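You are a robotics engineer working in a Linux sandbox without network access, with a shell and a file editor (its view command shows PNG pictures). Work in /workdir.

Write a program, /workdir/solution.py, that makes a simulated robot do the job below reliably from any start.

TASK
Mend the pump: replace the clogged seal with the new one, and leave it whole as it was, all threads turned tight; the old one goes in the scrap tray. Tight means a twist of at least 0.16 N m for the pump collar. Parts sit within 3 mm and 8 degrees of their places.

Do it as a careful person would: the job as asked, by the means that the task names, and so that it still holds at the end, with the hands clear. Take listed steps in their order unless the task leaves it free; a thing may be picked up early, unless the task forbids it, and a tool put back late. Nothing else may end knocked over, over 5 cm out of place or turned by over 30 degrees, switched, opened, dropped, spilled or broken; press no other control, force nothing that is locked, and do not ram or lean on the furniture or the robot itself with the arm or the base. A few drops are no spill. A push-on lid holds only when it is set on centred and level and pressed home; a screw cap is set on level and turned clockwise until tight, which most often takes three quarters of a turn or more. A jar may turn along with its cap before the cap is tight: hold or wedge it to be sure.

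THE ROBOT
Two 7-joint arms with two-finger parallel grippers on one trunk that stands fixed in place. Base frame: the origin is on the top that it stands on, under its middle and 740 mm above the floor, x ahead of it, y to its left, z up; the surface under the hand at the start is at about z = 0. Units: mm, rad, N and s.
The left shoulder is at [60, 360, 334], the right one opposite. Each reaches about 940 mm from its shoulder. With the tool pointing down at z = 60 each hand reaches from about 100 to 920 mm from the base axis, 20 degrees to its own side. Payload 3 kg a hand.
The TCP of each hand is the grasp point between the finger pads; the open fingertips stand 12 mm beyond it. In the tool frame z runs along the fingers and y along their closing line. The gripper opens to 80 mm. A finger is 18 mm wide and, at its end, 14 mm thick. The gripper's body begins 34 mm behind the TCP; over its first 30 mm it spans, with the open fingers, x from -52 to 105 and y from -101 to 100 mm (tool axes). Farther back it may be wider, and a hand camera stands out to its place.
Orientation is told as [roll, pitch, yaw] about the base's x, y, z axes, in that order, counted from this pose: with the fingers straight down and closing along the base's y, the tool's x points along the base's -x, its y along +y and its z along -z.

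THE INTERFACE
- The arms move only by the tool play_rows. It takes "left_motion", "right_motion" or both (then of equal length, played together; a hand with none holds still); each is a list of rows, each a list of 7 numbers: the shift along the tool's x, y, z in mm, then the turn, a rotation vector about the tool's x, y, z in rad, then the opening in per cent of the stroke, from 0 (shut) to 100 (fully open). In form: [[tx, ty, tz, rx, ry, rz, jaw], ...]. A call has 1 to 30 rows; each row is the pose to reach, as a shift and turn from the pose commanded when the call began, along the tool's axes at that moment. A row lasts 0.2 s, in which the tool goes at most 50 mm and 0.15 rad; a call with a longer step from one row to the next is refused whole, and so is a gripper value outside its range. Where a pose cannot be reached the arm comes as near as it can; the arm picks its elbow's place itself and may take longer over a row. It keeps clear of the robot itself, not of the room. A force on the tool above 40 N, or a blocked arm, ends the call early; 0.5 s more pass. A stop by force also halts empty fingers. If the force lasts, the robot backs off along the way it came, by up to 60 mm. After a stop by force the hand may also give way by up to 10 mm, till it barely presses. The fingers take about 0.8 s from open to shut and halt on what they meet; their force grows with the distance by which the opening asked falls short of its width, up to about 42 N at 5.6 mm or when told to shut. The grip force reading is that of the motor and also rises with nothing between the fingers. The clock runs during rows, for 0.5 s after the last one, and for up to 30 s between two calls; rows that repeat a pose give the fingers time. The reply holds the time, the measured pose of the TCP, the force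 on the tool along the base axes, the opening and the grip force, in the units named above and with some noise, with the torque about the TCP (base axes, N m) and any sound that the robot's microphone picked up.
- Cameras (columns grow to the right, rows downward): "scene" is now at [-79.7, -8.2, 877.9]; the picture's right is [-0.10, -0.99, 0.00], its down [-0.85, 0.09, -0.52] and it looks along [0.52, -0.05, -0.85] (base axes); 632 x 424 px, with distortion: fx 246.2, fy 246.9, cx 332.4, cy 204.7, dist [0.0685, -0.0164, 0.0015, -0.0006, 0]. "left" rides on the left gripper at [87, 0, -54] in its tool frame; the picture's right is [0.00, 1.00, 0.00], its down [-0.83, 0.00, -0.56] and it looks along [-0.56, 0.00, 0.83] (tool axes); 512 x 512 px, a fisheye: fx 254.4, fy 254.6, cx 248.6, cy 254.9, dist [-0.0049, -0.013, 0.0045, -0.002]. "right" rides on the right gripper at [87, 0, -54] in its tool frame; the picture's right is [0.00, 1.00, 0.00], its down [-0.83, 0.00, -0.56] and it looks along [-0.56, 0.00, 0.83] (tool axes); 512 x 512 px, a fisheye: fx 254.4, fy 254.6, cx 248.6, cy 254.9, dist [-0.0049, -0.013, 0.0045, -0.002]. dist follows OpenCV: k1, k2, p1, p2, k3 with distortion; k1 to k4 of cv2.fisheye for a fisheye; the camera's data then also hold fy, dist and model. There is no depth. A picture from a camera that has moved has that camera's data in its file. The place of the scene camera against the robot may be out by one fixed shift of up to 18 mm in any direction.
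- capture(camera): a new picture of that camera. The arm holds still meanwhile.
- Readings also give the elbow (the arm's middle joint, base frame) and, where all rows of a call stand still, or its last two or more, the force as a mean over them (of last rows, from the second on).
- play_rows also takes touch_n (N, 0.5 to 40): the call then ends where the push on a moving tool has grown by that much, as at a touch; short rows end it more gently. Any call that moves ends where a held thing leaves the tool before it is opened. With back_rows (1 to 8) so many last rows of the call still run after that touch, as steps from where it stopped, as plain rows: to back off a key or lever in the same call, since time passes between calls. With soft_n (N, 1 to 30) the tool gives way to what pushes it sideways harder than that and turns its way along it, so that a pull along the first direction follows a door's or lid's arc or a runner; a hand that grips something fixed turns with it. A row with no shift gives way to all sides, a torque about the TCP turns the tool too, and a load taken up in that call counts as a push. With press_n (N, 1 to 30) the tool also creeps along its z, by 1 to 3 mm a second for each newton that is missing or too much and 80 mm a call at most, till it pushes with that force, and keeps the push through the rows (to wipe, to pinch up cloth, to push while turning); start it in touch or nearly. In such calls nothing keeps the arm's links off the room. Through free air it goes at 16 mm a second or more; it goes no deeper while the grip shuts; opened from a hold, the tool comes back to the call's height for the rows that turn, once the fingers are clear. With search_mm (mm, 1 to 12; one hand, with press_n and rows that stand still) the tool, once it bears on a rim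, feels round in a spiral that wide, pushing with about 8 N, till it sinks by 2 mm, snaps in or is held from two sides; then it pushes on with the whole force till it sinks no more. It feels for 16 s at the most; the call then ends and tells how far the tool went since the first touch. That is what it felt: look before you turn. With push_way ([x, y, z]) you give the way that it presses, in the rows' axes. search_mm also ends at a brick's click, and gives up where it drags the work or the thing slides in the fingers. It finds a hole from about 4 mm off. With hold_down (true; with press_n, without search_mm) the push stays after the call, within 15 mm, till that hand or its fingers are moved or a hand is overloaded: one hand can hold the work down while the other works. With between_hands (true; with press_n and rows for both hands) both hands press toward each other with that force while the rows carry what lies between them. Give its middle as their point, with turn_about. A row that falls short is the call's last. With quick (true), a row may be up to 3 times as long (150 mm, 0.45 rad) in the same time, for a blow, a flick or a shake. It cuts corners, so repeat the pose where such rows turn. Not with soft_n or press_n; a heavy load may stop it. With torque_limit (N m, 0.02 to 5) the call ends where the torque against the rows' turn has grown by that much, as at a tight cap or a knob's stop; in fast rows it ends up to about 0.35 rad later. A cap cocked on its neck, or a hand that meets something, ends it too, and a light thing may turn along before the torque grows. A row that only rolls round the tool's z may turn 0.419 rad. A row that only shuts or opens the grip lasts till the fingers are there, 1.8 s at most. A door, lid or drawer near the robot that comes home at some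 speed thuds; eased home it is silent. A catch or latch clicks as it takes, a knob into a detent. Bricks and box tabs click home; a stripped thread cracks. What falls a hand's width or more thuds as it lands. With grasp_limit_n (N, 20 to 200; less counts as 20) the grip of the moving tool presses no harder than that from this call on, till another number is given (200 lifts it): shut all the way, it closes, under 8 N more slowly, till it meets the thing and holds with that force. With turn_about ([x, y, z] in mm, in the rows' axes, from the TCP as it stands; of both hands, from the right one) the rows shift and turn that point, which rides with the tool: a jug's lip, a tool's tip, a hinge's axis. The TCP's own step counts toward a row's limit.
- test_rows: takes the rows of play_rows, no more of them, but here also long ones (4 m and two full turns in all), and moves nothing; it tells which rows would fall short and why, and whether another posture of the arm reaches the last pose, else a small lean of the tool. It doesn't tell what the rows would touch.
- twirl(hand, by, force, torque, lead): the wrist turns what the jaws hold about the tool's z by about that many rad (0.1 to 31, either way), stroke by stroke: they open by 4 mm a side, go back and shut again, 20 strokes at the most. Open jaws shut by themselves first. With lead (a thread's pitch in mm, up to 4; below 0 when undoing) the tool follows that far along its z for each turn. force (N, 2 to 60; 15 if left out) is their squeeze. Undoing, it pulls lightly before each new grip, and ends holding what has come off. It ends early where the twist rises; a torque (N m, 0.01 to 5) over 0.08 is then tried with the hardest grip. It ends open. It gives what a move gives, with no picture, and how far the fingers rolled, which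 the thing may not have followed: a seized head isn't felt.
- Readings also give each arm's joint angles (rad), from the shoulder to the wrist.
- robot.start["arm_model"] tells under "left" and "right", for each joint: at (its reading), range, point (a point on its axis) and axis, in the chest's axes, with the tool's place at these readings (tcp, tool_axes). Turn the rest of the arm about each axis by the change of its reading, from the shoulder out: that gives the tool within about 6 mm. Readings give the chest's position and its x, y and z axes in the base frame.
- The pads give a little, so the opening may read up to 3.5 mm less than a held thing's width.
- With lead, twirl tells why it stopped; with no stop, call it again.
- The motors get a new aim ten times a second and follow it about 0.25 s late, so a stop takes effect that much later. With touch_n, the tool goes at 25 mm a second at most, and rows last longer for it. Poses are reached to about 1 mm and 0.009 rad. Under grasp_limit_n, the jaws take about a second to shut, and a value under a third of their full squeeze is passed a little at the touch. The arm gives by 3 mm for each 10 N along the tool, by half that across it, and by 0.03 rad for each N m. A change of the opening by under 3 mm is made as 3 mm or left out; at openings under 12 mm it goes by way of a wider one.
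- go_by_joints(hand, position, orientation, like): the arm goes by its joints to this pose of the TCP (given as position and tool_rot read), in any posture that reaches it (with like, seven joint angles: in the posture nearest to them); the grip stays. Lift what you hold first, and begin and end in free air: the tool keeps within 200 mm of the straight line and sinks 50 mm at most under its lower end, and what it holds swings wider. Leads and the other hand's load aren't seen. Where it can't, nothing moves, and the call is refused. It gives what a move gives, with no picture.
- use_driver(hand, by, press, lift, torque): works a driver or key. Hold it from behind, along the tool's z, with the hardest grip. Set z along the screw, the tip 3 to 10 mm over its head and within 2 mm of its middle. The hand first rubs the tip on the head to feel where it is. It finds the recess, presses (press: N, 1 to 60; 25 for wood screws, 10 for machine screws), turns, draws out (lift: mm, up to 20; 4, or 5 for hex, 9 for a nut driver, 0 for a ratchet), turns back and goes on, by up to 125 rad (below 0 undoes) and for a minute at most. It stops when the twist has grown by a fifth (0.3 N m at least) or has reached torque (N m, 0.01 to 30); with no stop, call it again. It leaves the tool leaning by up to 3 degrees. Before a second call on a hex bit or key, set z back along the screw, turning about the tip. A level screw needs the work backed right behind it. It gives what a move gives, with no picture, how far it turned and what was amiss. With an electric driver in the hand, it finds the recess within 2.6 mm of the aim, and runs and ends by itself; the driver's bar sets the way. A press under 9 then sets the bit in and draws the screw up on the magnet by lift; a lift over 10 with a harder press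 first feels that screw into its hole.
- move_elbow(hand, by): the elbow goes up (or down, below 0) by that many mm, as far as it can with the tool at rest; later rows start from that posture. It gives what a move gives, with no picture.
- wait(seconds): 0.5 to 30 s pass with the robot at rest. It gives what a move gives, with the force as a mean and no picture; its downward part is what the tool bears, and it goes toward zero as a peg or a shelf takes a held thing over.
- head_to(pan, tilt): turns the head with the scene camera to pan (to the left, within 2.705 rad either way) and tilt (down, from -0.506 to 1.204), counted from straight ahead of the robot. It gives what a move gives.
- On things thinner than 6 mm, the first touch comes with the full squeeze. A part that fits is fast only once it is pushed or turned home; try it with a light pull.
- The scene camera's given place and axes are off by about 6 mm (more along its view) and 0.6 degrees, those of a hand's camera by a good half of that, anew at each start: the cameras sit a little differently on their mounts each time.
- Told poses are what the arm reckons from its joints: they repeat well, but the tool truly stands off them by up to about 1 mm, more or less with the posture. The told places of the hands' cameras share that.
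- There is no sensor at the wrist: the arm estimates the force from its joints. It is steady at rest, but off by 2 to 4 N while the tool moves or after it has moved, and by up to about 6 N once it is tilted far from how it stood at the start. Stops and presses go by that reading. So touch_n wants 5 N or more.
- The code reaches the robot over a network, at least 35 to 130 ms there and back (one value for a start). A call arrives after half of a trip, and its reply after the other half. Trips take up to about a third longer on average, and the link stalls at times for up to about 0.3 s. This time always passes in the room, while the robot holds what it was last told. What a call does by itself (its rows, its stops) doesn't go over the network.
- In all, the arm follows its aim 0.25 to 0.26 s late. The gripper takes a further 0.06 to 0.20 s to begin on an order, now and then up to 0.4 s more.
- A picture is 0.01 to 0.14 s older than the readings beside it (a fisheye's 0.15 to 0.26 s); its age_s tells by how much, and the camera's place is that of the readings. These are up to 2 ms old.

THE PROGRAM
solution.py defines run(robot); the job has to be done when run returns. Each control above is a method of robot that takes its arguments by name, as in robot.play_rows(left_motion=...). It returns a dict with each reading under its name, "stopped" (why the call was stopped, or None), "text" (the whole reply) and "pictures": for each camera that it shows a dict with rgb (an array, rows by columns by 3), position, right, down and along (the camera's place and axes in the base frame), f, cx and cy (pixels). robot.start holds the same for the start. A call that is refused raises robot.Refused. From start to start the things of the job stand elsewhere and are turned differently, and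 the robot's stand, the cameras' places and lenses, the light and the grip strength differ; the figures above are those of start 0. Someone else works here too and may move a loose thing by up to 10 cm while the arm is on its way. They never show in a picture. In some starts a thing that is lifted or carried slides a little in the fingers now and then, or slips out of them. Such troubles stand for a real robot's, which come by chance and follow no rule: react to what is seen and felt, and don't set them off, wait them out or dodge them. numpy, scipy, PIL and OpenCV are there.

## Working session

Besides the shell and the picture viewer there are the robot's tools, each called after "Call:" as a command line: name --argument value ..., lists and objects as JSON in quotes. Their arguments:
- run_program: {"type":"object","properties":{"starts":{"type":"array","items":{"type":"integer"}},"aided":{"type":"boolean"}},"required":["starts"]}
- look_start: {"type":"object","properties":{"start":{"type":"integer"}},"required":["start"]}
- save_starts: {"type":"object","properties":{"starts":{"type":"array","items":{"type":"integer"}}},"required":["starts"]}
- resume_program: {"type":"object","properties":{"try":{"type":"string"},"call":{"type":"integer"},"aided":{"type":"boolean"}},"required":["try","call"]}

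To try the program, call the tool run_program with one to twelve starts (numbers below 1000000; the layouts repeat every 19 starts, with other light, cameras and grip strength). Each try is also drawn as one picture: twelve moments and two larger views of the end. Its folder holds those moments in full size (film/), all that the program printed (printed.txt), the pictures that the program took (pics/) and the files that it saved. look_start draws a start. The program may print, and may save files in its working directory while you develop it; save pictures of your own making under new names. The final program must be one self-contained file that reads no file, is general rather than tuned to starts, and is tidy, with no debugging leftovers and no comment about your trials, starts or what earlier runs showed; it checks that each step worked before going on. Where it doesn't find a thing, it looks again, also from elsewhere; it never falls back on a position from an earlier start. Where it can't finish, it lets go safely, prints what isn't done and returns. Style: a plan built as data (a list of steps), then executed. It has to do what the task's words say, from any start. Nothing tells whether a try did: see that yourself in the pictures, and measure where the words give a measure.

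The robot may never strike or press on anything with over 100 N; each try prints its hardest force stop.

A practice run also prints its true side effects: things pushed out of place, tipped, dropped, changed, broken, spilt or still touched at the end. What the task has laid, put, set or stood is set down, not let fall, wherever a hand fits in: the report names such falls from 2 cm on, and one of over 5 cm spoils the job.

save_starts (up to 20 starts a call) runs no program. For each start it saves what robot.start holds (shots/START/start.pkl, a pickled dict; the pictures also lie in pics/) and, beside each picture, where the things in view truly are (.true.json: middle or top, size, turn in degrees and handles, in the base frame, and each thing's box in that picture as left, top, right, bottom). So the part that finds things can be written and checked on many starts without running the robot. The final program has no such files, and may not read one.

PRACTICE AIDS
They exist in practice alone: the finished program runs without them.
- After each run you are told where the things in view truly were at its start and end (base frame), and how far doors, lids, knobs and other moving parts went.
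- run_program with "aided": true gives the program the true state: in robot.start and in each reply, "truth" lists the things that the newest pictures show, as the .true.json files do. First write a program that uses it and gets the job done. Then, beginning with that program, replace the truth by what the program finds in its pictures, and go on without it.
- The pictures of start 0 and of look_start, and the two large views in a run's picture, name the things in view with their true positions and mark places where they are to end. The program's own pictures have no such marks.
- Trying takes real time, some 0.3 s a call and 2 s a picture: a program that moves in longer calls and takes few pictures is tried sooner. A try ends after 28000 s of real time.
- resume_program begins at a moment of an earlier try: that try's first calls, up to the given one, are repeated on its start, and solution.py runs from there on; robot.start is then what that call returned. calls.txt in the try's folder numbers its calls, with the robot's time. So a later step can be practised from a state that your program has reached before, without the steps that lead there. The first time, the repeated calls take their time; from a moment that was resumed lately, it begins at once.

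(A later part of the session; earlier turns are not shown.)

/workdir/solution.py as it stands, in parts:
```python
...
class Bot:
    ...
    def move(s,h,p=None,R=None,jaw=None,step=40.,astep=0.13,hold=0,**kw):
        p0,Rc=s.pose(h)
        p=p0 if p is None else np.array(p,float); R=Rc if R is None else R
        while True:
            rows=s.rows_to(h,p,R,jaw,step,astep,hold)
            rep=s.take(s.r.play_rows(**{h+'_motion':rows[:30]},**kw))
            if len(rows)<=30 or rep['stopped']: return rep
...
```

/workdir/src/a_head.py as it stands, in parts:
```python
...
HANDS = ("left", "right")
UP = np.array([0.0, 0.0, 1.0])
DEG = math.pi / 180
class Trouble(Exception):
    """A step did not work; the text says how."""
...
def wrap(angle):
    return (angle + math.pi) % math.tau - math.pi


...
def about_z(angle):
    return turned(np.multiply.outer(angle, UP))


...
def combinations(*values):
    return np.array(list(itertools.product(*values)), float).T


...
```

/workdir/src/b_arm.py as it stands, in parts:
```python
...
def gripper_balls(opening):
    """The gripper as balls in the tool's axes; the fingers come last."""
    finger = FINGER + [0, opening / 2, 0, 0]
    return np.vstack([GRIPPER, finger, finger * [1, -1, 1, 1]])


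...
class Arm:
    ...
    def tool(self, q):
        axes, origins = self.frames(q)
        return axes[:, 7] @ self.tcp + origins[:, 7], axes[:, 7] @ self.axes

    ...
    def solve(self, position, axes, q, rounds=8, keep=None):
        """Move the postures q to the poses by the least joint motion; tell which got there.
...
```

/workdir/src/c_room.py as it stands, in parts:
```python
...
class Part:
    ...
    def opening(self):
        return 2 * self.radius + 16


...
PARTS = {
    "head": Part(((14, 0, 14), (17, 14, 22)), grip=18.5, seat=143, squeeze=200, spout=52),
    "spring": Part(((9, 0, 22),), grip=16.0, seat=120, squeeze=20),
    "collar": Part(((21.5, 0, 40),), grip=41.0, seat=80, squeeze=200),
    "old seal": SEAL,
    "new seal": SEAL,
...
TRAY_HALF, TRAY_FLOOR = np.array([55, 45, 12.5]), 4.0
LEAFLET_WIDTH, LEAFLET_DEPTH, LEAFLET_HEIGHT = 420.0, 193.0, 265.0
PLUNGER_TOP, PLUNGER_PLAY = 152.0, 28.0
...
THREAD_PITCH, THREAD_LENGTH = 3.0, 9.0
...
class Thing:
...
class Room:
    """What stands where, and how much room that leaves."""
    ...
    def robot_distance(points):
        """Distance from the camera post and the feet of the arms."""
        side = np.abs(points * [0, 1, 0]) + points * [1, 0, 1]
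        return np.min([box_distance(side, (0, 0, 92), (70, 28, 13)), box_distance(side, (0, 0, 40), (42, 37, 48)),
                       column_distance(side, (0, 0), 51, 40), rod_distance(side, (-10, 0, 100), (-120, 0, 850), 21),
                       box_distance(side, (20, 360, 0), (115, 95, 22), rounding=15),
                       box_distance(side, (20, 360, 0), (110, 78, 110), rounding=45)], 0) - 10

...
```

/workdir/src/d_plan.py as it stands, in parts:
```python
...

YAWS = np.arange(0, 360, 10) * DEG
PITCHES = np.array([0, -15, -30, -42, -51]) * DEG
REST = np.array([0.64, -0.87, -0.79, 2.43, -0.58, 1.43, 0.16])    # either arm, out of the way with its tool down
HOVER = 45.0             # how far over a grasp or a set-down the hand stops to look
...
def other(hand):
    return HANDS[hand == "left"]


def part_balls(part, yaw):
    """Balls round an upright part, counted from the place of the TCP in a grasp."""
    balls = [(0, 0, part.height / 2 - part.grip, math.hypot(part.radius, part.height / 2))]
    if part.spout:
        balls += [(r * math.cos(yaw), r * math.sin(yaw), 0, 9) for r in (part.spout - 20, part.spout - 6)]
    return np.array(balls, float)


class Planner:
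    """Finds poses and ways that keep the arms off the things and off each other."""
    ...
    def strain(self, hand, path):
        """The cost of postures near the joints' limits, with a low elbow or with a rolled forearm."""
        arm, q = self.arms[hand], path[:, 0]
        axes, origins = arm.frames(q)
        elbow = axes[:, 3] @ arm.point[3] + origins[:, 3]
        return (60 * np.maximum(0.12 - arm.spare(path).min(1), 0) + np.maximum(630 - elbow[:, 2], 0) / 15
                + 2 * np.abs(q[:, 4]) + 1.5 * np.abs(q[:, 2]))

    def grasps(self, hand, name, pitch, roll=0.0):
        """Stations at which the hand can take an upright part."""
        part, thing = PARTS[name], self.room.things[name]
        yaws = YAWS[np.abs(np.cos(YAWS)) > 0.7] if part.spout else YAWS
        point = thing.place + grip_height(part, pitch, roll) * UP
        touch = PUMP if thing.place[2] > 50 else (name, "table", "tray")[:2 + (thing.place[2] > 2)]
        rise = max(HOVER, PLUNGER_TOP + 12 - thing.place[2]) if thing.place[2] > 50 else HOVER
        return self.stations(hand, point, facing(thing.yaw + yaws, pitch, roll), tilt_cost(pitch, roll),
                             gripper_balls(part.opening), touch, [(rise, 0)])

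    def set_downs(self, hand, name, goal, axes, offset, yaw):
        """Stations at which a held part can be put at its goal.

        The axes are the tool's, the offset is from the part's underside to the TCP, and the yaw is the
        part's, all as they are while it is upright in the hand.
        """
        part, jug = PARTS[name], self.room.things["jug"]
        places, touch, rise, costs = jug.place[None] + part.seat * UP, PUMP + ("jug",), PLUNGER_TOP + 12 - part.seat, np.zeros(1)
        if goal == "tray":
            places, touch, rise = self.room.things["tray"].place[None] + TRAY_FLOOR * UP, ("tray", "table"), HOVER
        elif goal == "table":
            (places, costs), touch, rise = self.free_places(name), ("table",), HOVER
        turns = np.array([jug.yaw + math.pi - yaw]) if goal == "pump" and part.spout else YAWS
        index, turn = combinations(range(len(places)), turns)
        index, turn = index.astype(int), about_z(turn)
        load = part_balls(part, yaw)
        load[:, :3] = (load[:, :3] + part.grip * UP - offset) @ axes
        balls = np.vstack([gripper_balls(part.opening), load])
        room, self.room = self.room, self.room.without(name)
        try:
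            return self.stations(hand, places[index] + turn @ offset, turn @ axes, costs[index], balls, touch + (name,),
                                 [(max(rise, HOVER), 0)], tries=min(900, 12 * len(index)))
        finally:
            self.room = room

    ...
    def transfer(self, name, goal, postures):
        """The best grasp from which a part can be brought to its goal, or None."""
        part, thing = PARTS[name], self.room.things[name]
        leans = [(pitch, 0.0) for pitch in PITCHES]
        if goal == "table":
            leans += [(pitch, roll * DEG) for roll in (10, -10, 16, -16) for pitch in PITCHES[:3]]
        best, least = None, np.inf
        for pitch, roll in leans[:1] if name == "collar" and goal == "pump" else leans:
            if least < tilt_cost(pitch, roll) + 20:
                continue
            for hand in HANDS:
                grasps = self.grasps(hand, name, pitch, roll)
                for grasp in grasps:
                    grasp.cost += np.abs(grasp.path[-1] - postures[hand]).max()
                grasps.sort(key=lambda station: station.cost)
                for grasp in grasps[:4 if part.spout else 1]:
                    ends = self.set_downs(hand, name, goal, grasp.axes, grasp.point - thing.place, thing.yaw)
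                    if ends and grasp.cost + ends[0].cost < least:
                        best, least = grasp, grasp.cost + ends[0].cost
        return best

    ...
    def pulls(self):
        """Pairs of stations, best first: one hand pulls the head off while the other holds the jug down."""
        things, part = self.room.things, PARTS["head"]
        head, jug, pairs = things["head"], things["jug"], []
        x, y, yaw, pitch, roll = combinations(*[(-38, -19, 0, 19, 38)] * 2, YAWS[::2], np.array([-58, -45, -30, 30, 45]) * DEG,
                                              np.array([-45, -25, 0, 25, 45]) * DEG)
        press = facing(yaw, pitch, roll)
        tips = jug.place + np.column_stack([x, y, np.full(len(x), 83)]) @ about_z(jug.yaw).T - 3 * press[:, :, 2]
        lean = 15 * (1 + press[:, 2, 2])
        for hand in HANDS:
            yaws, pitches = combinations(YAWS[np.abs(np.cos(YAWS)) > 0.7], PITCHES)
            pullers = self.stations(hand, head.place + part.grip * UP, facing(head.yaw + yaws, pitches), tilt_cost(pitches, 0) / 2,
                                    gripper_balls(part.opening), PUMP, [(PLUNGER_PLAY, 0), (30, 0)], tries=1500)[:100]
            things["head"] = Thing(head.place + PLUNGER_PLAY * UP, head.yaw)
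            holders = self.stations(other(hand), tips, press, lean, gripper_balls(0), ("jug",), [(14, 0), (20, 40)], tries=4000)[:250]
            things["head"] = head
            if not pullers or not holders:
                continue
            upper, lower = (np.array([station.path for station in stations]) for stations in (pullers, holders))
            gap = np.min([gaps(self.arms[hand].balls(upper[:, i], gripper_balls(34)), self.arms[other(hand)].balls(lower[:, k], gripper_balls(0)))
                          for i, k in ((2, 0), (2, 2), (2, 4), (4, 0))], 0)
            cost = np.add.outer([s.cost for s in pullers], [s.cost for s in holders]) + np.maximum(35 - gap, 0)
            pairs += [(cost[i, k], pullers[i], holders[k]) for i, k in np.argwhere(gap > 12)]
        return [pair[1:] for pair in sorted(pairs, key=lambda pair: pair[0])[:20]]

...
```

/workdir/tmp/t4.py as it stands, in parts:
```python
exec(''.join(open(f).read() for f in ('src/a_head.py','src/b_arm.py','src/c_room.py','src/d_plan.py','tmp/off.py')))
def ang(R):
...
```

```bash
cd /workdir; sed -i 's/rod_distance(side, (-10, 0, 100), (-120, 0, 850), 21),/rod_distance(side, (-8, 0, 100), (-160, 0, 820), 21),\n                       rod_distance(side, (-160, 0, 850), (-110, 0, 860), 80),/' src/c_room.py; cat tmp/o1.txt tmp/o2.txt | awk '/^layout/{p=($2==4||$2==16||$2==9||$2==6)} p' | cut -c1-140
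```

```text
layout 4 [ 70. 150.   0.]
  pull           right [ 70. 150. 162.] [170. -15.   0.] c6 [1.27 0.16 0.23 2.37 0.39 0.62 1.36] sw 0.0 route 1 7s
  hold           left  [ 29. 188.  84.] [-20. -58.  45.] c16 [ 1.88  0.28  0.46  2.83 -0.77  1.32 -0.82] sw 0.0 route 2 8s
   > table       right [ 255. -105.   18.] [150. -15.   0.] c30 [ 1.05  0.29 -0.06  2.75  1.2   0.3   0.34] sw 0.0 route 2 8s
  spring         right [ 70. 150. 136.] [180. -15.   0.] c11 [1.44 0.23 0.06 2.34 0.42 0.64 1.15] sw 0.0 route 2 12s
   > table       right [165. -45.  16.] [ -0. -15.   0.] c30 [ 1.2   0.32 -0.06  2.71 -1.55  0.22 -0.46] sw 0.0 route 1 12s
  strokes        right [ 70. 150. 121.] [-110.    0.    0.] c57 [ 0.29  0.79  1.25  2.28 -1.05  0.89  1.02] sw 1.75 route 2 13s
   > table       right [345. -60.  41.] [-80.   0.   0.] c34 [ 0.94  0.31 -0.09  2.65  0.15  0.19 -1.05] sw 0.0 route 5 14s
  old seal       right [ 70. 150. 121.] [-50.   0.   0.] c19 [ 0.51  0.49  1.    2.32 -0.7   0.66 -0.23] sw 0.0 route 3 14s
   > tray        right [ 100. -170.   24.] [-50.   0.   0.] c8 [ 1.12  0.29 -0.03  2.84 -2.48 -0.02  1.29] sw 0.0 route 3 15s
   via table
  new seal       right [119.  24.  21.] [160. -15.  10.] c79 [0.74 0.42 0.55 2.62 0.17 0.32 1.47] sw 0.0 route 2 17s
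   > table       right [ 345. -180.   21.] [140. -15.  10.] c38 [0.15 0.32 0.33 2.71 0.2  0.4  1.01] sw 0.0 route 3 17s
  new seal       right [ 345. -180.   20.] [140.   0.   0.] c5 [ 0.54  0.3  -0.    2.86 -0.09 -0.01  1.32] sw 0.0 route 1 18s
   > pump        right [ 70. 150. 121.] [-120.    0.    0.] c17 [ 0.55  0.46  0.96  2.33 -0.65  0.64  0.96] sw 0.0 route 3 18s
  collar         right [345. -60.  41.] [-100.    0.    0.] c3 [ 0.72  0.31  0.07  2.65 -0.11  0.19 -0.5 ] sw 0.0 route 2 18s
   > pump        right [ 70. 150. 121.] [-10.   0.   0.] c17 [ 0.55  0.46  0.96  2.33 -0.65  0.64 -0.96] sw 0.0 route 2 19s
  spring         right [165. -45.  16.] [-160.    0.    0.] c8 [ 1.28  0.31  0.02  2.86  0.19 -0.03  0.76] sw 0.0 route 2 19s
   > pump        right [ 70. 150. 136.] [-40.   0.   0.] c8 [ 0.41  0.51  1.11  2.32 -0.73  0.72 -0.39] sw 0.0 route 2 19s
  head           right [ 255. -105.   19.] [-60.   0.   0.] c9 [ 0.91  0.29 -0.01  2.9  -0.06 -0.05 -1.13] sw 0.0 route 3 20s
   no set down !!!! head
layout 6 [120. 200.   0.]
  pull           right [120. 200. 162.] [170. -42.   0.] c17 [ 1.28  0.37 -0.    2.08  0.9   1.02  0.84] sw 0.0 route 1 7s
  hold           left  [ 79. 161.  84.] [ 40. -58. -45.] c13 [ 1.53  0.3   0.5   2.79 -0.86  1.35  0.9 ] sw 0.0 route 3 8s
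   > table       right [ 300. -150.   18.] [140. -42.   0.] c37 [0.1  0.39 0.35 2.66 0.92 0.68 0.26] sw 0.0 route 2 8s
  spring         right [120. 200. 136.] [-60.   0.   0.] c3 [ 1.45  0.34  0.01  2.17 -0.01  0.63 -0.63] sw 0.0 route 3 10s
   > table       right [120.  75.  16.] [-100.    0.    0.] c37 [ 1.2   0.44  0.16  2.54 -0.36  0.19  0.31] sw 0.0 route 1 10s
  strokes        right [120. 200. 121.] [-90.   0.   0.] c55 [ 1.25  0.38  0.21  2.17 -0.14  0.6  -0.01] sw 1.5 route 1 11s
   > table       right [ 405. -135.   41.] [-110.    0.    0.] c38 [ 0.44  0.31  0.1   2.65 -0.16  0.19 -0.52] sw 0.0 route 2 11s
  old seal       right [120. 200. 121.] [-10.   0.   0.] c15 [ 1.46  0.37  0.    2.17 -0.    0.6  -1.5 ] sw 0.0 route 2 12s
   > tray        right [ 150. -120.   24.] [170.   0.   0.] c7 [ 1.34  0.36 -0.39  2.72 -2.16 -0.16 -2.97] sw 0.0 route 2 12s
  new seal       right [140. -11.  20.] [-30.   0.   0.] c15 [ 1.33  0.32  0.    2.8  -0.04  0.03 -1.24] sw 0.0 route 3 12s
   > pump        right [120. 200. 121.] [-20.   0.   0.] c14 [ 1.47  0.37 -0.    2.17  0.    0.6  -1.33] sw 0.0 route 1 13s
  collar         right [ 405. -135.   41.] [-110.    0.    0.] c2 [ 0.58  0.3  -0.    2.66  0.    0.18 -0.65] sw 0.0 route 2 13s
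   > pump        right [120. 200. 121.] [-40.   0.   0.] c14 [ 1.46  0.37  0.    2.17 -0.    0.6  -0.98] sw 0.0 route 2 13s
  spring         right [120.  75.  16.] [-100.    0.    0.] c17 [ 1.14  0.44  0.2   2.53 -0.45  0.2   0.37] sw 0.0 route 1 13s
   > pump        right [120. 200. 136.] [-80.   0.   0.] c2 [ 1.32  0.34  0.14  2.17 -0.08  0.63 -0.23] sw 0.0 route 1 14s
  head           right [ 300. -150.   18.] [-70.   0.   0.] c9 [ 0.71  0.29 -0.03  2.9  -0.17 -0.05 -1.08] sw 0.0 route 3 14s
   > pump        right [120. 200. 162.] [-40.   0.   0.] c1 [ 1.49  0.29 -0.03  2.17  0.01  0.68 -0.99] sw 0.0 route 2 15s
layout 9 [120. 100.   0.]
  pull           right [120. 100. 162.] [ 40. -15.   0.] c8 [ 0.    0.16  1.4   2.59 -0.81  0.45 -1.73] sw 0.0 route 3 9s
  hold           left  [160.  61.  84.] [140. -58.  25.] c12 [ 0.83  0.42  0.14  2.37  0.43  1.36 -0.28] sw 0.0 route 1 9s
   > table       right [ 315. -195.   18.] [-140.  -15.   -0.] c31 [ 0.39  0.27  0.14  2.8  -0.24  0.34  0.07] sw 0.0 route 2 10s
  spring         right [120. 100. 136.] [-150.    0.    0.] c5 [ 0.18  0.35  1.2   2.49 -0.6   0.61  1.35] sw 0.0 route 2 12s
   > table       right [210. 255.  16.] [-170.    0.    0.] c29 [ 1.23  0.75  0.1   1.85 -0.13  0.55  1.24] sw 0.0 route 1 12s
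  strokes        right [120. 100. 121.] [-160.    0.    0.] c28 [ 1.03  0.17  0.39  2.52 -0.14  0.47  1.19] sw 4.0 route 1 13s
   > table       right [ 210. -195.   41.] [30.  0.  0.] c33 [ 1.02  0.25 -0.5   2.86 -2.09 -0.13 -1.04] sw 0.0 route 1 13s
  old seal       right [120. 100. 121.] [-100.    0.    0.] c15 [ 1.04  0.17  0.38  2.52 -0.13  0.47  0.14] sw 0.0 route 1 13s
   > tray        right [197. -54.  24.] [-110.    0.    0.] c5 [ 1.15  0.28  0.    2.87  0.01 -0.   -0.08] sw 0.0 route 1 14s
  new seal       right [ 5. 99. 20.] [-50. -51.   0.] c51 [ 2.54  1.   -0.76  1.84  0.25  1.36 -0.66] sw 0.0 route 3 16s
   > pump        right [120. 100. 121.] [150. -51.   0.] c7 [ 1.27  0.23 -0.05  2.48  1.39  0.91  0.56] sw 0.0 route 4 18s
  collar         right [ 210. -195.   41.] [-160.    0.    0.] c8 [ 0.66  0.26  0.45  2.82  2.25 -0.14 -1.5 ] sw 0.0 route 1 18s
   > pump        right [120. 100. 121.] [-60.   0.   0.] c13 [ 1.06  0.16  0.36  2.52 -0.13  0.47 -0.56] sw 0.0 route 1 18s
  spring         right [210. 255.  16.] [-170.    0.    0.] c10 [ 1.43  0.75 -0.1   1.85  0.13  0.55  1.07] sw 0.0 route 1 19s
   > pump        right [120. 100. 136.] [-110.    0.    0.] c4 [ 0.14  0.39  1.23  2.49 -0.66  0.63  0.69] sw 0.0 route 1 19s
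  head           right [ 315. -195.   18.] [140.   0.   0.] c14 [ 1.91  0.59 -0.93  2.78  1.59  0.46  0.16] sw 0.0 route 4 19s
   > pump        right [120. 100. 162.] [-40.   0.   0.] c11 [ 1.21  0.05  0.22  2.52 -0.02  0.58 -0.99] sw 0.0 route 2 19s
layout 16 [170. 150.   0.]
  pull           right [170. 150. 162.] [-150.    0.    0.] c0 [ 1.36  0.19 -0.01  2.32  0.    0.63  0.83] sw 0.0 route 1 9s
  hold           left  [210. 189.  85.] [40. 45. 25.] c7 [ 0.63  0.09 -0.15  2.83  0.68  1.05 -2.39] sw 0.0 route 1 9s
   > table       right [240. -15.  18.] [-120.    0.    0.] c18 [ 1.22  0.36 -0.07  2.7   0.27  0.09 -0.16] sw 0.0 route 1 10s
  spring         right [170. 150. 136.] [-70.   0.   0.] c1 [ 1.39  0.24 -0.03  2.33  0.01  0.57 -0.57] sw 0.0 route 1 10s
   > table       right [255. 300.  16.] [10.  0.  0.] c26 [ 1.05  0.91  0.27  1.58 -0.33  0.7  -1.84] sw 0.0 route 1 11s
  strokes        right [170. 150. 121.] [-150.    0.    0.] c28 [ 1.38  0.28 -0.02  2.33  0.01  0.54  0.83] sw 4.0 route 1 12s
   > table       right [285.  60.  41.] [-170.    0.    0.] c25 [ 0.83  0.41  0.2   2.44 -0.28  0.3   1.11] sw 0.0 route 1 12s
  old seal       right [170. 150. 121.] [-170.    0.    0.] c14 [ 1.34  0.28  0.01  2.33 -0.01  0.54  1.19] sw 0.0 route 1 12s
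   > tray        right [ 145. -147.   24.] [60.  0.  0.] c6 [ 1.07  0.3  -0.19  2.81 -2.16 -0.07 -1.13] sw 0.0 route 1 12s
   via table
  new seal       left  [108. -29.  22.] [120. -30.  10.] c86 [ 1.31  0.45  0.04  2.38  0.39  0.82 -0.08] sw 0.0 route 1 14s
   > table       left  [285. 180.  22.] [-160.  -30.   10.] c24 [ 0.05  0.29  0.45  2.79  0.88  0.49 -0.06] sw 0.0 route 1 15s
  new seal       right [285. 180.  20.] [30.  0.  0.] c17 [ 1.06  0.65  0.1   2.05 -0.14  0.45 -2.39] sw 0.0 route 2 16s
   > pump        right [170. 150. 121.] [40.  0.  0.] c13 [ 1.35  0.28  0.01  2.33 -0.    0.54 -2.48] sw 0.0 route 1 16s
  collar         right [285.  60.  41.] [-30.   0.   0.] c4 [ 1.17  0.4  -0.07  2.45  0.1   0.29 -1.61] sw 0.0 route 1 16s
   > pump        right [170. 150. 121.] [-10.   0.   0.] c13 [ 1.4   0.28 -0.04  2.33  0.02  0.54 -1.62] sw 0.0 route 1 16s
  spring         right [255. 300.  16.] [10.  0.  0.] c11 [ 1.28  0.88  0.    1.59 -0.    0.67 -2.03] sw 0.0 route 1 17s
   > pump        right [170. 150. 136.] [0. 0. 0.] c1 [ 1.39  0.24 -0.03  2.33  0.01  0.57 -1.79] sw 0.0 route 1 17s
  head           right [240. -15.  18.] [40.  0.  0.] c3 [ 1.08  0.36  0.    2.7  -0.01  0.08 -2.74] sw 0.0 route 2 17s
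   > pump        right [170. 150. 162.] [10.  0.  0.] c0 [ 1.27  0.19  0.09  2.32 -0.03  0.63 -1.94] sw 0.0 route 1 17s
```

```bash
cd /workdir; python3 - <<'EOF'
s=open('src/d_plan.py').read()
s=s.replace('PITCHES = np.array([0, -15, -30, -42, -51]) * DEG','PITCHES = np.array([0, -15, 15, -30, -42, -51]) * DEG')
s=s.replace('tries=min(900, 12 * len(index))','tries=int(np.clip(12 * len(index), 150, 900))')
s=s.replace('''+ 2 * np.abs(q[:, 4]) +''','''+ np.maximum(-60 - elbow[:, 0], 0) / 8 + 2 * np.abs(q[:, 4]) +''')
s=s.replace('''        yaws = YAWS[np.abs(np.cos(YAWS)) > 0.7] if part.spout else YAWS
''','''        yaws = SPOUT_YAWS if part.spout else YAWS
''').replace('YAWS[np.abs(np.cos(YAWS)) > 0.7], PITCHES','SPOUT_YAWS, PITCHES').replace('YAWS[::2]','YAWS[::4]')
s=s.replace('YAWS = np.arange(0, 360, 10) * DEG','YAWS = np.arange(0, 360, 5) * DEG\nSPOUT_YAWS = YAWS[np.abs(np.cos(YAWS)) > 0.75]    # those that keep the fingers off a spout at yaw 0')
s=s.replace('for pitch in PITCHES[:3]]','for pitch in PITCHES[:4]]').replace('index, turn = combinations(range(len(places)), turns)','index, turn = combinations(range(len(places)), turns[::1 + (goal == "table")])')
open('src/d_plan.py','w').write(s)
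EOF
cat > src/e_body.py <<'EOF'
# ------------------------------------------------------------------ moving the robot

class Body:
    """Moves the arms and keeps the latest readings."""

    def __init__(self, robot, planner):
        self.robot, self.planner, self.now = robot, planner, dict(robot.start)
        self.opening = {hand: min(self.now[hand + "_gripper_width"], 80.0) for hand in HANDS}
        self.load = {hand: np.empty((0, 4)) for hand in HANDS}
        self.aim = {hand: self.pose(hand)[1] for hand in HANDS}
        self.heard = ""

    def call(self, control, **arguments):
        reply = getattr(self.robot, control)(**arguments)
        self.now.update(reply)
        self.heard += " ".join(line for line in reply["text"].splitlines() if line.startswith("heard"))
        return reply

    def pose(self, hand):
        axes = Rotation.from_euler("xyz", self.now[hand + "_tool_rot"]).as_matrix() * [-1, 1, -1]
        return np.array(self.now[hand + "_position"], float), axes

    def joints(self, hand):
        return np.array(self.now[hand + "_joint angles"], float)

    def width(self, hand):
        return self.now[hand + "_gripper_width"]

    def lift_force(self, hand):
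        return self.now[hand + "_wrist_force"][2]

    def play(self, hand, shifts, spins=0.0, **options):
        """Play rows of shifts (base axes) and turns about the vertical; tell whether they ran to their end."""
        axes = self.pose(hand)[1]
        if Rotation.from_matrix(axes.T @ self.aim[hand]).magnitude() < 0.02:
            axes = self.aim[hand]
        spins = np.broadcast_to(spins, len(shifts))
        rows = np.column_stack([np.array(shifts) @ axes, np.outer(spins, axes[2]), np.full(len(spins), self.opening[hand] / 0.8)])
        stopped = self.call("play_rows", **{hand + "_motion": rows.tolist()}, **options)["stopped"]
        self.aim[hand] = axes if stopped else about_z(spins[-1]) @ axes
        return not stopped

    def slide(self, hand, shift, pace=12.0, stay=0, **options):
        """Shift the hand by pace mm a row and hold it there for stay more rows."""
        rows = int(np.clip(math.ceil(np.linalg.norm(shift) / pace), 1, 30 - stay))
        return self.play(hand, np.outer(np.minimum(np.arange(1, rows + stay + 1) / rows, 1), shift), **options)

    def jaws(self, hand, opening, **options):
        if opening != self.opening[hand] or options:
            self.opening[hand] = opening
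            self.play(hand, [np.zeros(3)], **options)

    def lower(self, hand, height, overrun=0.0):
        """Go straight down to a height of the TCP, or by overrun below it; return the height at which it ends.

        A touch ends the move. One that comes early is tried again, as the force reading may mislead.
        """
        for _ in range(4):
            top = self.pose(hand)[0][2]
            brisk = np.arange(5, top - height - 5, 5)[:20]
            done = brisk[-1] if len(brisk) else 0
            drops = np.r_[brisk, np.linspace(done, top - height + overrun, 9)[1:]]
            free = self.play(hand, np.outer(-drops, UP), touch_n=7)
            reached = self.pose(hand)[0][2]
            if free or reached < height + 1.5 or reached > top - 1:
                break
        return reached

    def reach(self, hand, point, axes, like):
        angles = Rotation.from_matrix(axes * [-1, 1, -1]).as_euler("xyz")
        try:
            stopped = self.call("go_by_joints", hand=hand, position=point.tolist(), orientation=angles.tolist(), like=like.tolist())["stopped"]
        except self.robot.Refused as refusal:
            raise Trouble(f"the {hand} arm cannot go to {point.round()}: {refusal}") from refusal
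        self.aim[hand] = axes
        if stopped:
            raise Trouble(f"the {hand} arm was stopped on its way: {stopped}")

    def travel(self, hand, posture, point=None, axes=None):
        """Take the hand through free air to a posture, and there to the exact pose if one is given."""
        arm, start = self.planner.arms[hand], self.joints(hand)
        balls = np.vstack([gripper_balls(max(self.width(hand), self.opening[hand])), self.load[hand]])
        route = self.planner.route(hand, start, posture, balls, self.joints(other(hand)))
        if route is None:
            raise Trouble(f"there is no free way for the {hand} arm")
        hops = []
        for a, b in zip([start] + route, route):
            count = max(1, math.ceil(np.abs((b - a) * [1, 1, 1, 1, 1, 1, 0.4]).max() / 0.8))
            hops += list(np.linspace(a, b, count + 1)[1:])
        points, turns = arm.tool(np.array(hops))
        if point is not None:
            points[-1], turns[-1] = point, axes
        for hop in zip(points, turns, hops):
            self.reach(hand, *hop)

    def approach(self, station, point=None, axes=None):
        """Go to the outer end of a station, or to a pose close to that."""
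        arm = self.planner.arms[station.hand]
        low, high = arm.tool(station.path[[0, -1]])[0]
        point = station.point + high - low if point is None else point
        axes = station.axes if axes is None else axes
        self.travel(station.hand, arm.solve(point, axes, station.path[-1:])[0][0], point, axes)

    def rest(self, hand):
        if np.abs(self.joints(hand) - REST).max() > 0.2:
            self.travel(hand, REST)

    def picture(self, camera, hand=None):
        """A picture that is taken once everything has come to rest."""
        self.call("wait", seconds=0.5)
        return self.call("capture", camera=camera)["pictures"][camera]


EOF
cat > src/g_job.py <<'EOF'
# ------------------------------------------------------------------ the job

@dataclass
class Hold:
    """A part in a hand: where its underside is and how it is turned, in the tool's axes."""
    name: str
    hand: str
    place: np.ndarray
    axes: np.ndarray


class Job:
    """The skills that the plan is made of. Each can be begun again after trouble."""

    def __init__(self, robot):
        self.room = Room({"unseen": Thing((LEAFLET_HEIGHT + 15) * UP)})
        self.planner = Planner(robot.start, self.room)
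        self.body = Body(robot, self.planner)
        self.eyes = Eyes(self.body, self.room)
        self.things, self.hold = self.room.things, None

    # looking round

    def survey(self):
        body = self.body
        for hand in HANDS:
            body.slide(hand, max(400 - body.pose(hand)[0][2], 0) * UP, pace=35)
        for hand in sorted(HANDS, key=lambda hand: -abs(body.pose(hand)[0][1])):
            body.rest(hand)
        for hand in HANDS:
            self.eyes.calibrate(hand)
        self.things.update(self.eyes.survey())
        self.things.pop("unseen", None)
        jug = self.things["jug"]
        self.things["plunger"] = Thing(jug.place)
        for name in ("old seal", "collar", "spring", "head"):
            self.things[name] = Thing(jug.place + PARTS[name].seat * UP, jug.yaw + math.pi)

    def find_pump(self):
        """Look at the pump from close by, and put right what the view from afar made of it."""
        stations = [station for hand in HANDS for station in self.planner.grasps(hand, "head", 0.0)[:1]]
        stations = stations or [station for hand in HANDS for station in self.planner.grasps(hand, "head", PITCHES[3])[:1]]
        if not stations:
            raise Trouble("no hand gets over the pump")
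        station = min(stations, key=lambda station: station.cost)
        self.body.approach(station)
        self.see_pump(station.hand)

    def see_pump(self, hand):
        shift = self.eyes.pump(hand, self.hold) - self.things["jug"].place
        for name, thing in self.things.items():
            if name in ("jug", "plunger") or thing.place[2] > 50:
                thing.place = thing.place + shift
        return shift

    def where(self, name):
        place = self.things[name].place
        return "pump" if place[2] > 50 else "tray" if place[2] > 2 else "table"

    # taking and putting

    def come_over(self, station, name):
        """Bring the open hand over a part, by sight; the station moves with what is seen."""
        body, hand = self.body, station.hand
        body.rest(other(hand))
        body.jaws(hand, PARTS[name].opening)
        body.approach(station)
        for _ in range(3):
            before = self.things[name].place
            if self.where(name) == "pump":
                self.see_pump(hand)
            else:
                self.things[name] = self.eyes.part(hand, name)
            shift = self.things[name].place - before
            if np.linalg.norm(shift) > 12:
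                raise Trouble(f"the {name} is {np.linalg.norm(shift):.0f} mm from where it was")
            station.point = station.point + shift
            body.approach(station)
            if np.linalg.norm(shift) < 4:
                break
        if body.lower(hand, station.point[2]) > station.point[2] + 2.5:
            raise Trouble(f"the fingers met something over the {name}")

    def close_on(self, hand, name):
        part, body = PARTS[name], self.body
        body.jaws(hand, 0, grasp_limit_n=part.squeeze)
        if not -4 < body.width(hand) - 2 * part.radius < 3:
            raise Trouble(f"the fingers closed to {body.width(hand):.1f} mm on the {name}")

    def take_up(self, hand, name):
        """From here on the part counts as being in the hand."""
        thing, (point, axes) = self.things.pop(name), self.body.pose(hand)
        place = axes.T @ (thing.place - point) * [1, 0, 1]
        self.hold = Hold(name, hand, place, axes.T @ about_z(thing.yaw))
        load = part_balls(PARTS[name], 0)
        load[:, :3] = place + (load[:, :3] + PARTS[name].grip * UP) @ self.hold.axes.T
        self.body.load[hand] = load

    def held_thing(self):
        point, axes = self.body.pose(self.hold.hand)
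        turn = axes @ self.hold.axes
        return Thing(point + axes @ self.hold.place, math.atan2(turn[1, 0], turn[0, 0]))

    def check_hold(self):
        hold = self.hold
        if hold and self.body.width(hold.hand) < 2 * PARTS[hold.name].radius - 5:
            self.let_go()
            raise Trouble(f"the {hold.name} slipped out of the fingers")

    def let_go(self):
        hold = self.hold
        self.things[hold.name] = self.held_thing()
        self.hold, self.body.load[hold.hand] = None, np.empty((0, 4))
        self.body.jaws(hold.hand, PARTS[hold.name].opening - 4)

    def lift_out(self):
        """Lift the held part clear of the plunger or the table."""
        hand, bottom = self.hold.hand, self.held_thing().place[2]
        rise = max(PLUNGER_TOP + 12 - bottom, 10) if bottom > 50 else HOVER - 10
        self.body.slide(hand, rise * UP, pace=6)
        self.check_hold()

    def pick(self, name, goal):
        """Take a part in a grasp from which it can go to its goal, or else to a better place on the table."""
        postures = {hand: self.body.joints(hand) for hand in HANDS}
        grasp = self.planner.transfer(name, goal, postures) or self.planner.transfer(name, "table", postures)
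        if grasp is None:
            raise Trouble(f"no hand gets at the {name}")
        self.come_over(grasp, name)
        self.close_on(grasp.hand, name)
        self.take_up(grasp.hand, name)
        self.lift_out()

    def set_down_station(self, goal):
        """The best station for putting the held part at its goal, or else on the table; and which it is."""
        hold, body = self.hold, self.body
        upright = hold.axes.T
        for goal in (goal, "table"):
            stations = self.planner.set_downs(hold.hand, hold.name, goal, upright, -upright @ hold.place, 0.0)
            if stations:
                posture = body.joints(hold.hand)
                return min(stations[:80], key=lambda s: s.cost + 3 * np.abs(s.path[-1] - posture).max()), goal
        raise Trouble(f"there is no place for the {hold.name}")

    def put(self, goal):
        body, hold = self.body, self.hold
        station, goal = self.set_down_station(goal)
        body.approach(station)
        self.check_hold()
        if goal == "pump":
            self.fit(station)
        else:
            if goal == "tray":
                before, self.things["tray"] = self.things["tray"], self.eyes.tray(hold.hand)
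                if np.linalg.norm(self.things["tray"].place - before.place) > 6:
                    return
            reached = body.lower(hold.hand, station.point[2], overrun=6)
            self.check_hold()
            if reached > station.point[2] + 12:
                raise Trouble(f"something is in the way of the {hold.name}")
        self.let_go()
        place = self.things[hold.name].place
        if goal == "pump":
            place[:2] = self.things["jug"].place[:2]
        else:
            place[2] = TRAY_FLOOR * (goal == "tray")
        body.slide(hold.hand, max(HOVER, (PLUNGER_TOP + 22 - station.point[2]) * (goal == "pump")) * UP)

    def fit(self, station):
        """Thread the held part over the plunger, down to where it rests."""
        body, hold = self.body, self.hold
        part = PARTS[hold.name]
        rests = part.seat + {"collar": THREAD_LENGTH, "head": 6.5}.get(hold.name, 0)
        self.see_pump(hold.hand)
        hold.place = self.eyes.held(hold)
        point = self.things["jug"].place - station.axes @ hold.place
        body.approach(station, point + (PLUNGER_TOP + 6) * UP)
        reached = body.lower(hold.hand, point[2] + rests, overrun=3) - point[2]
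        self.check_hold()
        print(f"  {hold.name} rests at {reached:.1f}")
        if reached > rests + 2:
            raise Trouble(f"the {hold.name} stops {reached - rests:.1f} mm too high")
        if part.spout:
            self.press_home(point[2] + part.seat)

    def press_home(self, height):
        body, hand = self.body, self.hold.hand
        body.heard = ""
        for _ in range(10):
            body.slide(hand, -2 * UP, pace=1, stay=2)
            if "snap" in body.heard or body.lift_force(hand) > 33:
                break
        print("  pressed with", body.lift_force(hand), body.heard, body.pose(hand)[0][2] - height)
        body.slide(hand, 0.3 * max(body.lift_force(hand) - 3, 0) * UP, pace=2, stay=1)
        if "snap" not in body.heard:
            raise Trouble("the head did not snap home")

    def bring(self, name, goal):
        for _ in range(5):
            if self.hold is None:
                if self.where(name) == goal:
                    return
                self.pick(name, goal)
            self.put(goal)
        raise Trouble(f"the {name} does not get to the {goal}")

    # the head and the collar

    def pull_head(self):
        body = self.body
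        pairs = self.planner.pulls()
        if not pairs:
            raise Trouble("the hands find no room to pull the head off")
        puller, holder = pairs[0]
        hand, helper, jug = puller.hand, holder.hand, self.things["jug"].place
        self.come_over(puller, "head")
        self.close_on(hand, "head")
        self.take_up(hand, "head")
        body.slide(hand, PLUNGER_PLAY * UP, pace=3, touch_n=7)
        holder.point = holder.point + self.things["jug"].place - jug
        body.jaws(helper, 0)
        body.approach(holder)
        body.slide(helper, holder.point + 14 * UP - body.pose(helper)[0], pace=8, touch_n=8)
        reached = body.lower(helper, holder.point[2] - 3, overrun=12)
        print("  holder touches at", reached, holder.point[2])
        body.play(helper, np.zeros((8, 3)), press_n=25, hold_down=True, push_way=(-body.pose(helper)[1][2]).tolist())
        body.heard, start = "", body.pose(hand)[0][2]
        for _ in range(14):
            body.slide(hand, 2.5 * UP, pace=1.25, stay=2)
            print("  pull", body.pose(hand)[0][2], body.lift_force(hand), body.now[helper + "_wrist_force"], body.pose(helper)[0])
            if "pop" in body.heard or body.lift_force(hand) < -33:
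                break
        body.slide(hand, 8 * UP, pace=3, touch_n=7)
        body.slide(helper, 20 * UP, pace=6)
        body.slide(helper, 20 * UP - 40 * holder.axes[:, 2])
        body.rest(helper)
        self.check_hold()
        if "pop" not in body.heard:
            raise Trouble("the head did not come off")

    def collar_station(self):
        stations = [station for station in map(self.planner.strokes, HANDS) if station and station.sweep > 0.6]
        if not stations:
            raise Trouble("no hand can turn the collar")
        return min(stations, key=lambda station: station.cost)

    def spin(self, hand, angle, rise=0.0, pace=0.14, **options):
        """Turn the hand about the vertical; tell how far it went and whether it ran to its end."""
        before = self.body.pose(hand)[1]
        shares = np.linspace(0, 1, 1 + math.ceil(abs(angle) / pace))[1:]
        free = self.body.play(hand, np.outer(shares, rise * UP), shares * angle, **options)
        turn = self.body.pose(hand)[1] @ before.T
        return angle / 2 + wrap(math.atan2(turn[1, 0], turn[0, 0]) - angle / 2), free

    def unscrew(self):
        body, station, part = self.body, self.collar_station(), PARTS["collar"]
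        hand, lead, turned_by = station.hand, THREAD_PITCH / math.tau, 0.0
        self.come_over(station, "collar")
        while turned_by < 5 * math.tau:
            self.close_on(hand, "collar")
            angle, _ = self.spin(hand, station.sweep, station.sweep * lead)
            turned_by += angle
            print("  turned", turned_by, body.pose(hand)[0], body.joints(hand), body.now[hand + "_wrist_force"])
            if turned_by * lead > THREAD_LENGTH - 1:
                top = body.pose(hand)[0][2]
                body.slide(hand, 7 * UP, pace=1, stay=2, touch_n=6)
                print("  pull test", body.pose(hand)[0][2] - top, body.lift_force(hand), body.now["stopped"])
                if not body.now["stopped"] and body.lift_force(hand) > -5:
                    self.things["collar"].place[2] = body.pose(hand)[0][2] - part.grip
                    self.take_up(hand, "collar")
                    self.lift_out()
                    return
                body.slide(hand, (top - body.pose(hand)[0][2]) * UP, pace=2)
            body.jaws(hand, part.opening - 6)
            self.spin(hand, -angle, pace=0.4)
        raise Trouble("the collar does not come off")

    def tighten(self):
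        body, station, part = self.body, self.collar_station(), PARTS["collar"]
        hand, lead, turned_by = station.hand, THREAD_PITCH / math.tau, 0.0
        low = station.point[2]
        station.point = station.point + (self.things["collar"].place[2] - part.seat - 1) * UP
        self.come_over(station, "collar")
        angle = -station.sweep
        while turned_by < 5 * math.tau:
            self.spin(hand, -angle, pace=0.4)
            self.close_on(hand, "collar")
            if turned_by == 0:
                body.slide(hand, -1.5 * UP)
            sink = min(station.sweep * lead, max(body.pose(hand)[0][2] - low + 1, 0))
            angle, free = self.spin(hand, -station.sweep, -sink, torque_limit=0.45)
            turned_by -= angle
            print("  turned", turned_by, body.pose(hand)[0], body.now[hand + "_wrist_torque"], body.now[hand + "_wrist_force"], free)
            if not free:
                for _ in range(3):
                    more, free = self.spin(hand, -0.2, pace=0.02, torque_limit=0.5)
                    print("   more", more, free, body.now[hand + "_wrist_torque"])
                body.jaws(hand, part.opening - 6)
                self.things["collar"].place[2] = part.seat
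                body.slide(hand, 60 * UP)
                return
            body.jaws(hand, part.opening - 6)
        raise Trouble("the collar does not get tight")

    def clear_hands(self):
        for hand in HANDS:
            self.body.rest(hand)


PLAN = [
    ("look over the table", Job.survey),
    ("find the pump", Job.find_pump),
    ("pull the head off", Job.pull_head),
    ("set the head aside", Job.bring, "head", "table"),
    ("set the spring aside", Job.bring, "spring", "table"),
    ("unscrew the collar", Job.unscrew),
    ("set the collar aside", Job.bring, "collar", "table"),
    ("put the clogged seal in the scrap tray", Job.bring, "old seal", "tray"),
    ("fit the new seal", Job.bring, "new seal", "pump"),
    ("set the collar on", Job.bring, "collar", "pump"),
    ("turn the collar tight", Job.tighten),
    ("put the spring back", Job.bring, "spring", "pump"),
    ("press the head on", Job.bring, "head", "pump"),
    ("take the hands clear", Job.clear_hands),
]


def run(robot):
    job = Job(robot)
    for index, (title, skill, *arguments) in enumerate(PLAN):
        for attempt in range(3):
            print(f"{title} t={job.body.now['time_s']}")
            try:
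                skill(job, *arguments)
                break
            except Trouble as trouble:
                print(f"{title}: {trouble}")
                if "from where it was" not in str(trouble):
                    job.eyes.debug()
                    return
        else:
            return
    print("done")
EOF
cat > src/f_aided.py <<'EOF'
NAMES={'head':'pump head','spring':'pump spring','collar':'pump collar','old seal':'clogged seal','new seal':'new seal'}
import json
class Eyes:
    def __init__(self, body, room):
        self.body,self.room=body,room; self.log=[]
        call=body.call
        def spy(control,**a):
            r=call(control,**a)
            for l in r['text'].split('\n'):
                if not l.startswith(('left_','right_','chest','head pan','time_s','left joints','right joints')) and 'as much as was asked' not in l and control!='capture': print('   |',control,l[:200])
            if control=='go_by_joints':
                e=np.abs(body.joints(a['hand'])-a['like']).max()
                if e>0.1: print('   posture off by',e.round(2),body.joints(a['hand']),np.round(a['like'],2))
            return r
        body.call=spy
    def shot(self,cam,what):
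        self.body.picture(cam); T=self.body.now.get('truth') or []
        self.log.append(dict(cam=cam,what=what,truth=T,now={k:v for k,v in self.body.now.items() if k.startswith(('left_','right_','time'))}))
        json.dump(self.log,open('looks.json','w'))
        return {t['name']+('/top' if 'top' in t else ''):t for t in T}
    def thing(self,name,t):
        p=np.array([*t['centre'][:2],t['foot_top_z'][0]]); yaw=(t['yaw']-90)*DEG
        if name=='head': p[:2]-=17.5*np.array([math.cos(yaw),math.sin(yaw)])
        if t['tilt']>3: print('   tilted',name,t)
        return Thing(p,yaw)
    def calibrate(self,hand): self.shot(hand,['fingers'])
    def survey(self):
        self.body.call('head_to',pan=0.0,tilt=1.15)
        T=self.shot('scene',['survey']); z=lambda t:np.array([*t['centre'][:2],0.])
        return {'jug':Thing(z(T['pump collar'])),'tray':Thing(z(T['scrap tray']),T['scrap tray']['yaw']*DEG),
                'leaflet':Thing(z(T['pump leaflet']),(T['pump leaflet']['yaw']+90)*DEG),'new seal':Thing(z(T['new seal']))}
    def pump(self,hand,hold):
        T=self.T=self.shot(hand,['pump',hold and hold.name,[n for n,t in self.room.things.items() if t.place[2]>50]])
        t=T.get('pump plunger') or T.get('green paint jug') or T.get('pump collar')
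        return np.array([*t['centre'][:2],0.])
    def part(self,hand,name):
        T=self.shot(hand,['part',name,self.room.things[name].place.tolist(),self.room.things[name].yaw])
        if NAMES[name] not in T: T=self.shot('scene',['lost',name])
        return self.thing(name,T[NAMES[name]])
    def tray(self,hand):
        T=self.shot(hand,['tray'])
        if 'scrap tray' not in T: T=self.shot('scene',['lost','tray'])
        t=T['scrap tray']; return Thing(np.array([*t['centre'][:2],0.]),t['yaw']*DEG)
    def held(self,hold):
        p,R=self.body.pose(hold.hand); new=R.T@(self.thing(hold.name,self.T[NAMES[hold.name]]).place-p)
        print('   in hand',hold.name,(new-hold.place).round(1))
        return new if np.abs(new-hold.place).max()>1.2 else hold.place
    def debug(self):
        for c in ('left','right','scene'):
            T=self.shot(c,['debug'])
            for t in T.values():
                if 'centre' in t and 'leaf' not in t['name']: print('   ',c,t['name'],t['centre'],t['yaw'],t['tilt'],t['foot_top_z'])

EOF
cat > mk.sh <<'EOF'
#!/bin/bash
cd /workdir; cat src/a_head.py src/b_arm.py src/c_room.py src/d_plan.py src/e_body.py "$@" src/g_job.py > solution.py; python3 -m py_compile solution.py && wc -l solution.py
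EOF
chmod +x mk.sh; ./mk.sh src/f_aided.py
```

```text
1102 solution.py
```

Call:
run_program --starts '[2]' --aided true

```text
start 2: the program crashed; ended at 13 s after 13 calls; force stops 0; side effects: none; picture: runs/016_start2/film.png
truly, at the start (base frame, mm): new seal middle [245.0, -29.0, 8.0], turned -154.0 degrees; pump collar middle [170.0, 100.0, 100.0], turned -90.0 degrees; pump head middle [152.0, 100.0, 154.0], turned -90.0 degrees; scrap tray top [205.0, -137.0, 4.0], turned 97.0 degrees; pump leaflet middle [434.0, 31.0, 133.0], turned -85.0 degrees; scrap tray middle [205.0, -137.0, 13.0], turned 97.0 degrees
truly, at the end (base frame, mm): new seal middle [245.0, -29.0, 8.0], turned -154.0 degrees; pump collar middle [170.0, 100.0, 100.0], turned -90.0 degrees; pump head middle [152.0, 100.0, 154.0], turned -90.0 degrees; scrap tray top [205.0, -137.0, 4.0], turned 97.0 degrees
look over the table t=0.0
Traceback (most recent call last):
  File "solution.py", line 1093, in run
    skill(job, *arguments)
    ~~~~~^^^^^^^^^^^^^^^^^
  File "solution.py", line 791, in survey
    self.things.update(self.eyes.survey())
                       ~~~~~~~~~~~~~~~~^^
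  File "solution.py", line 736, in survey
    return {'jug':Thing(z(T['pump collar'])),'tray':Thing(z(T['scrap tray']),T['scrap tray']['yaw']*DEG),
                                                            ~^^^^^^^^^^^^^^
KeyError: 'scrap tray'
```

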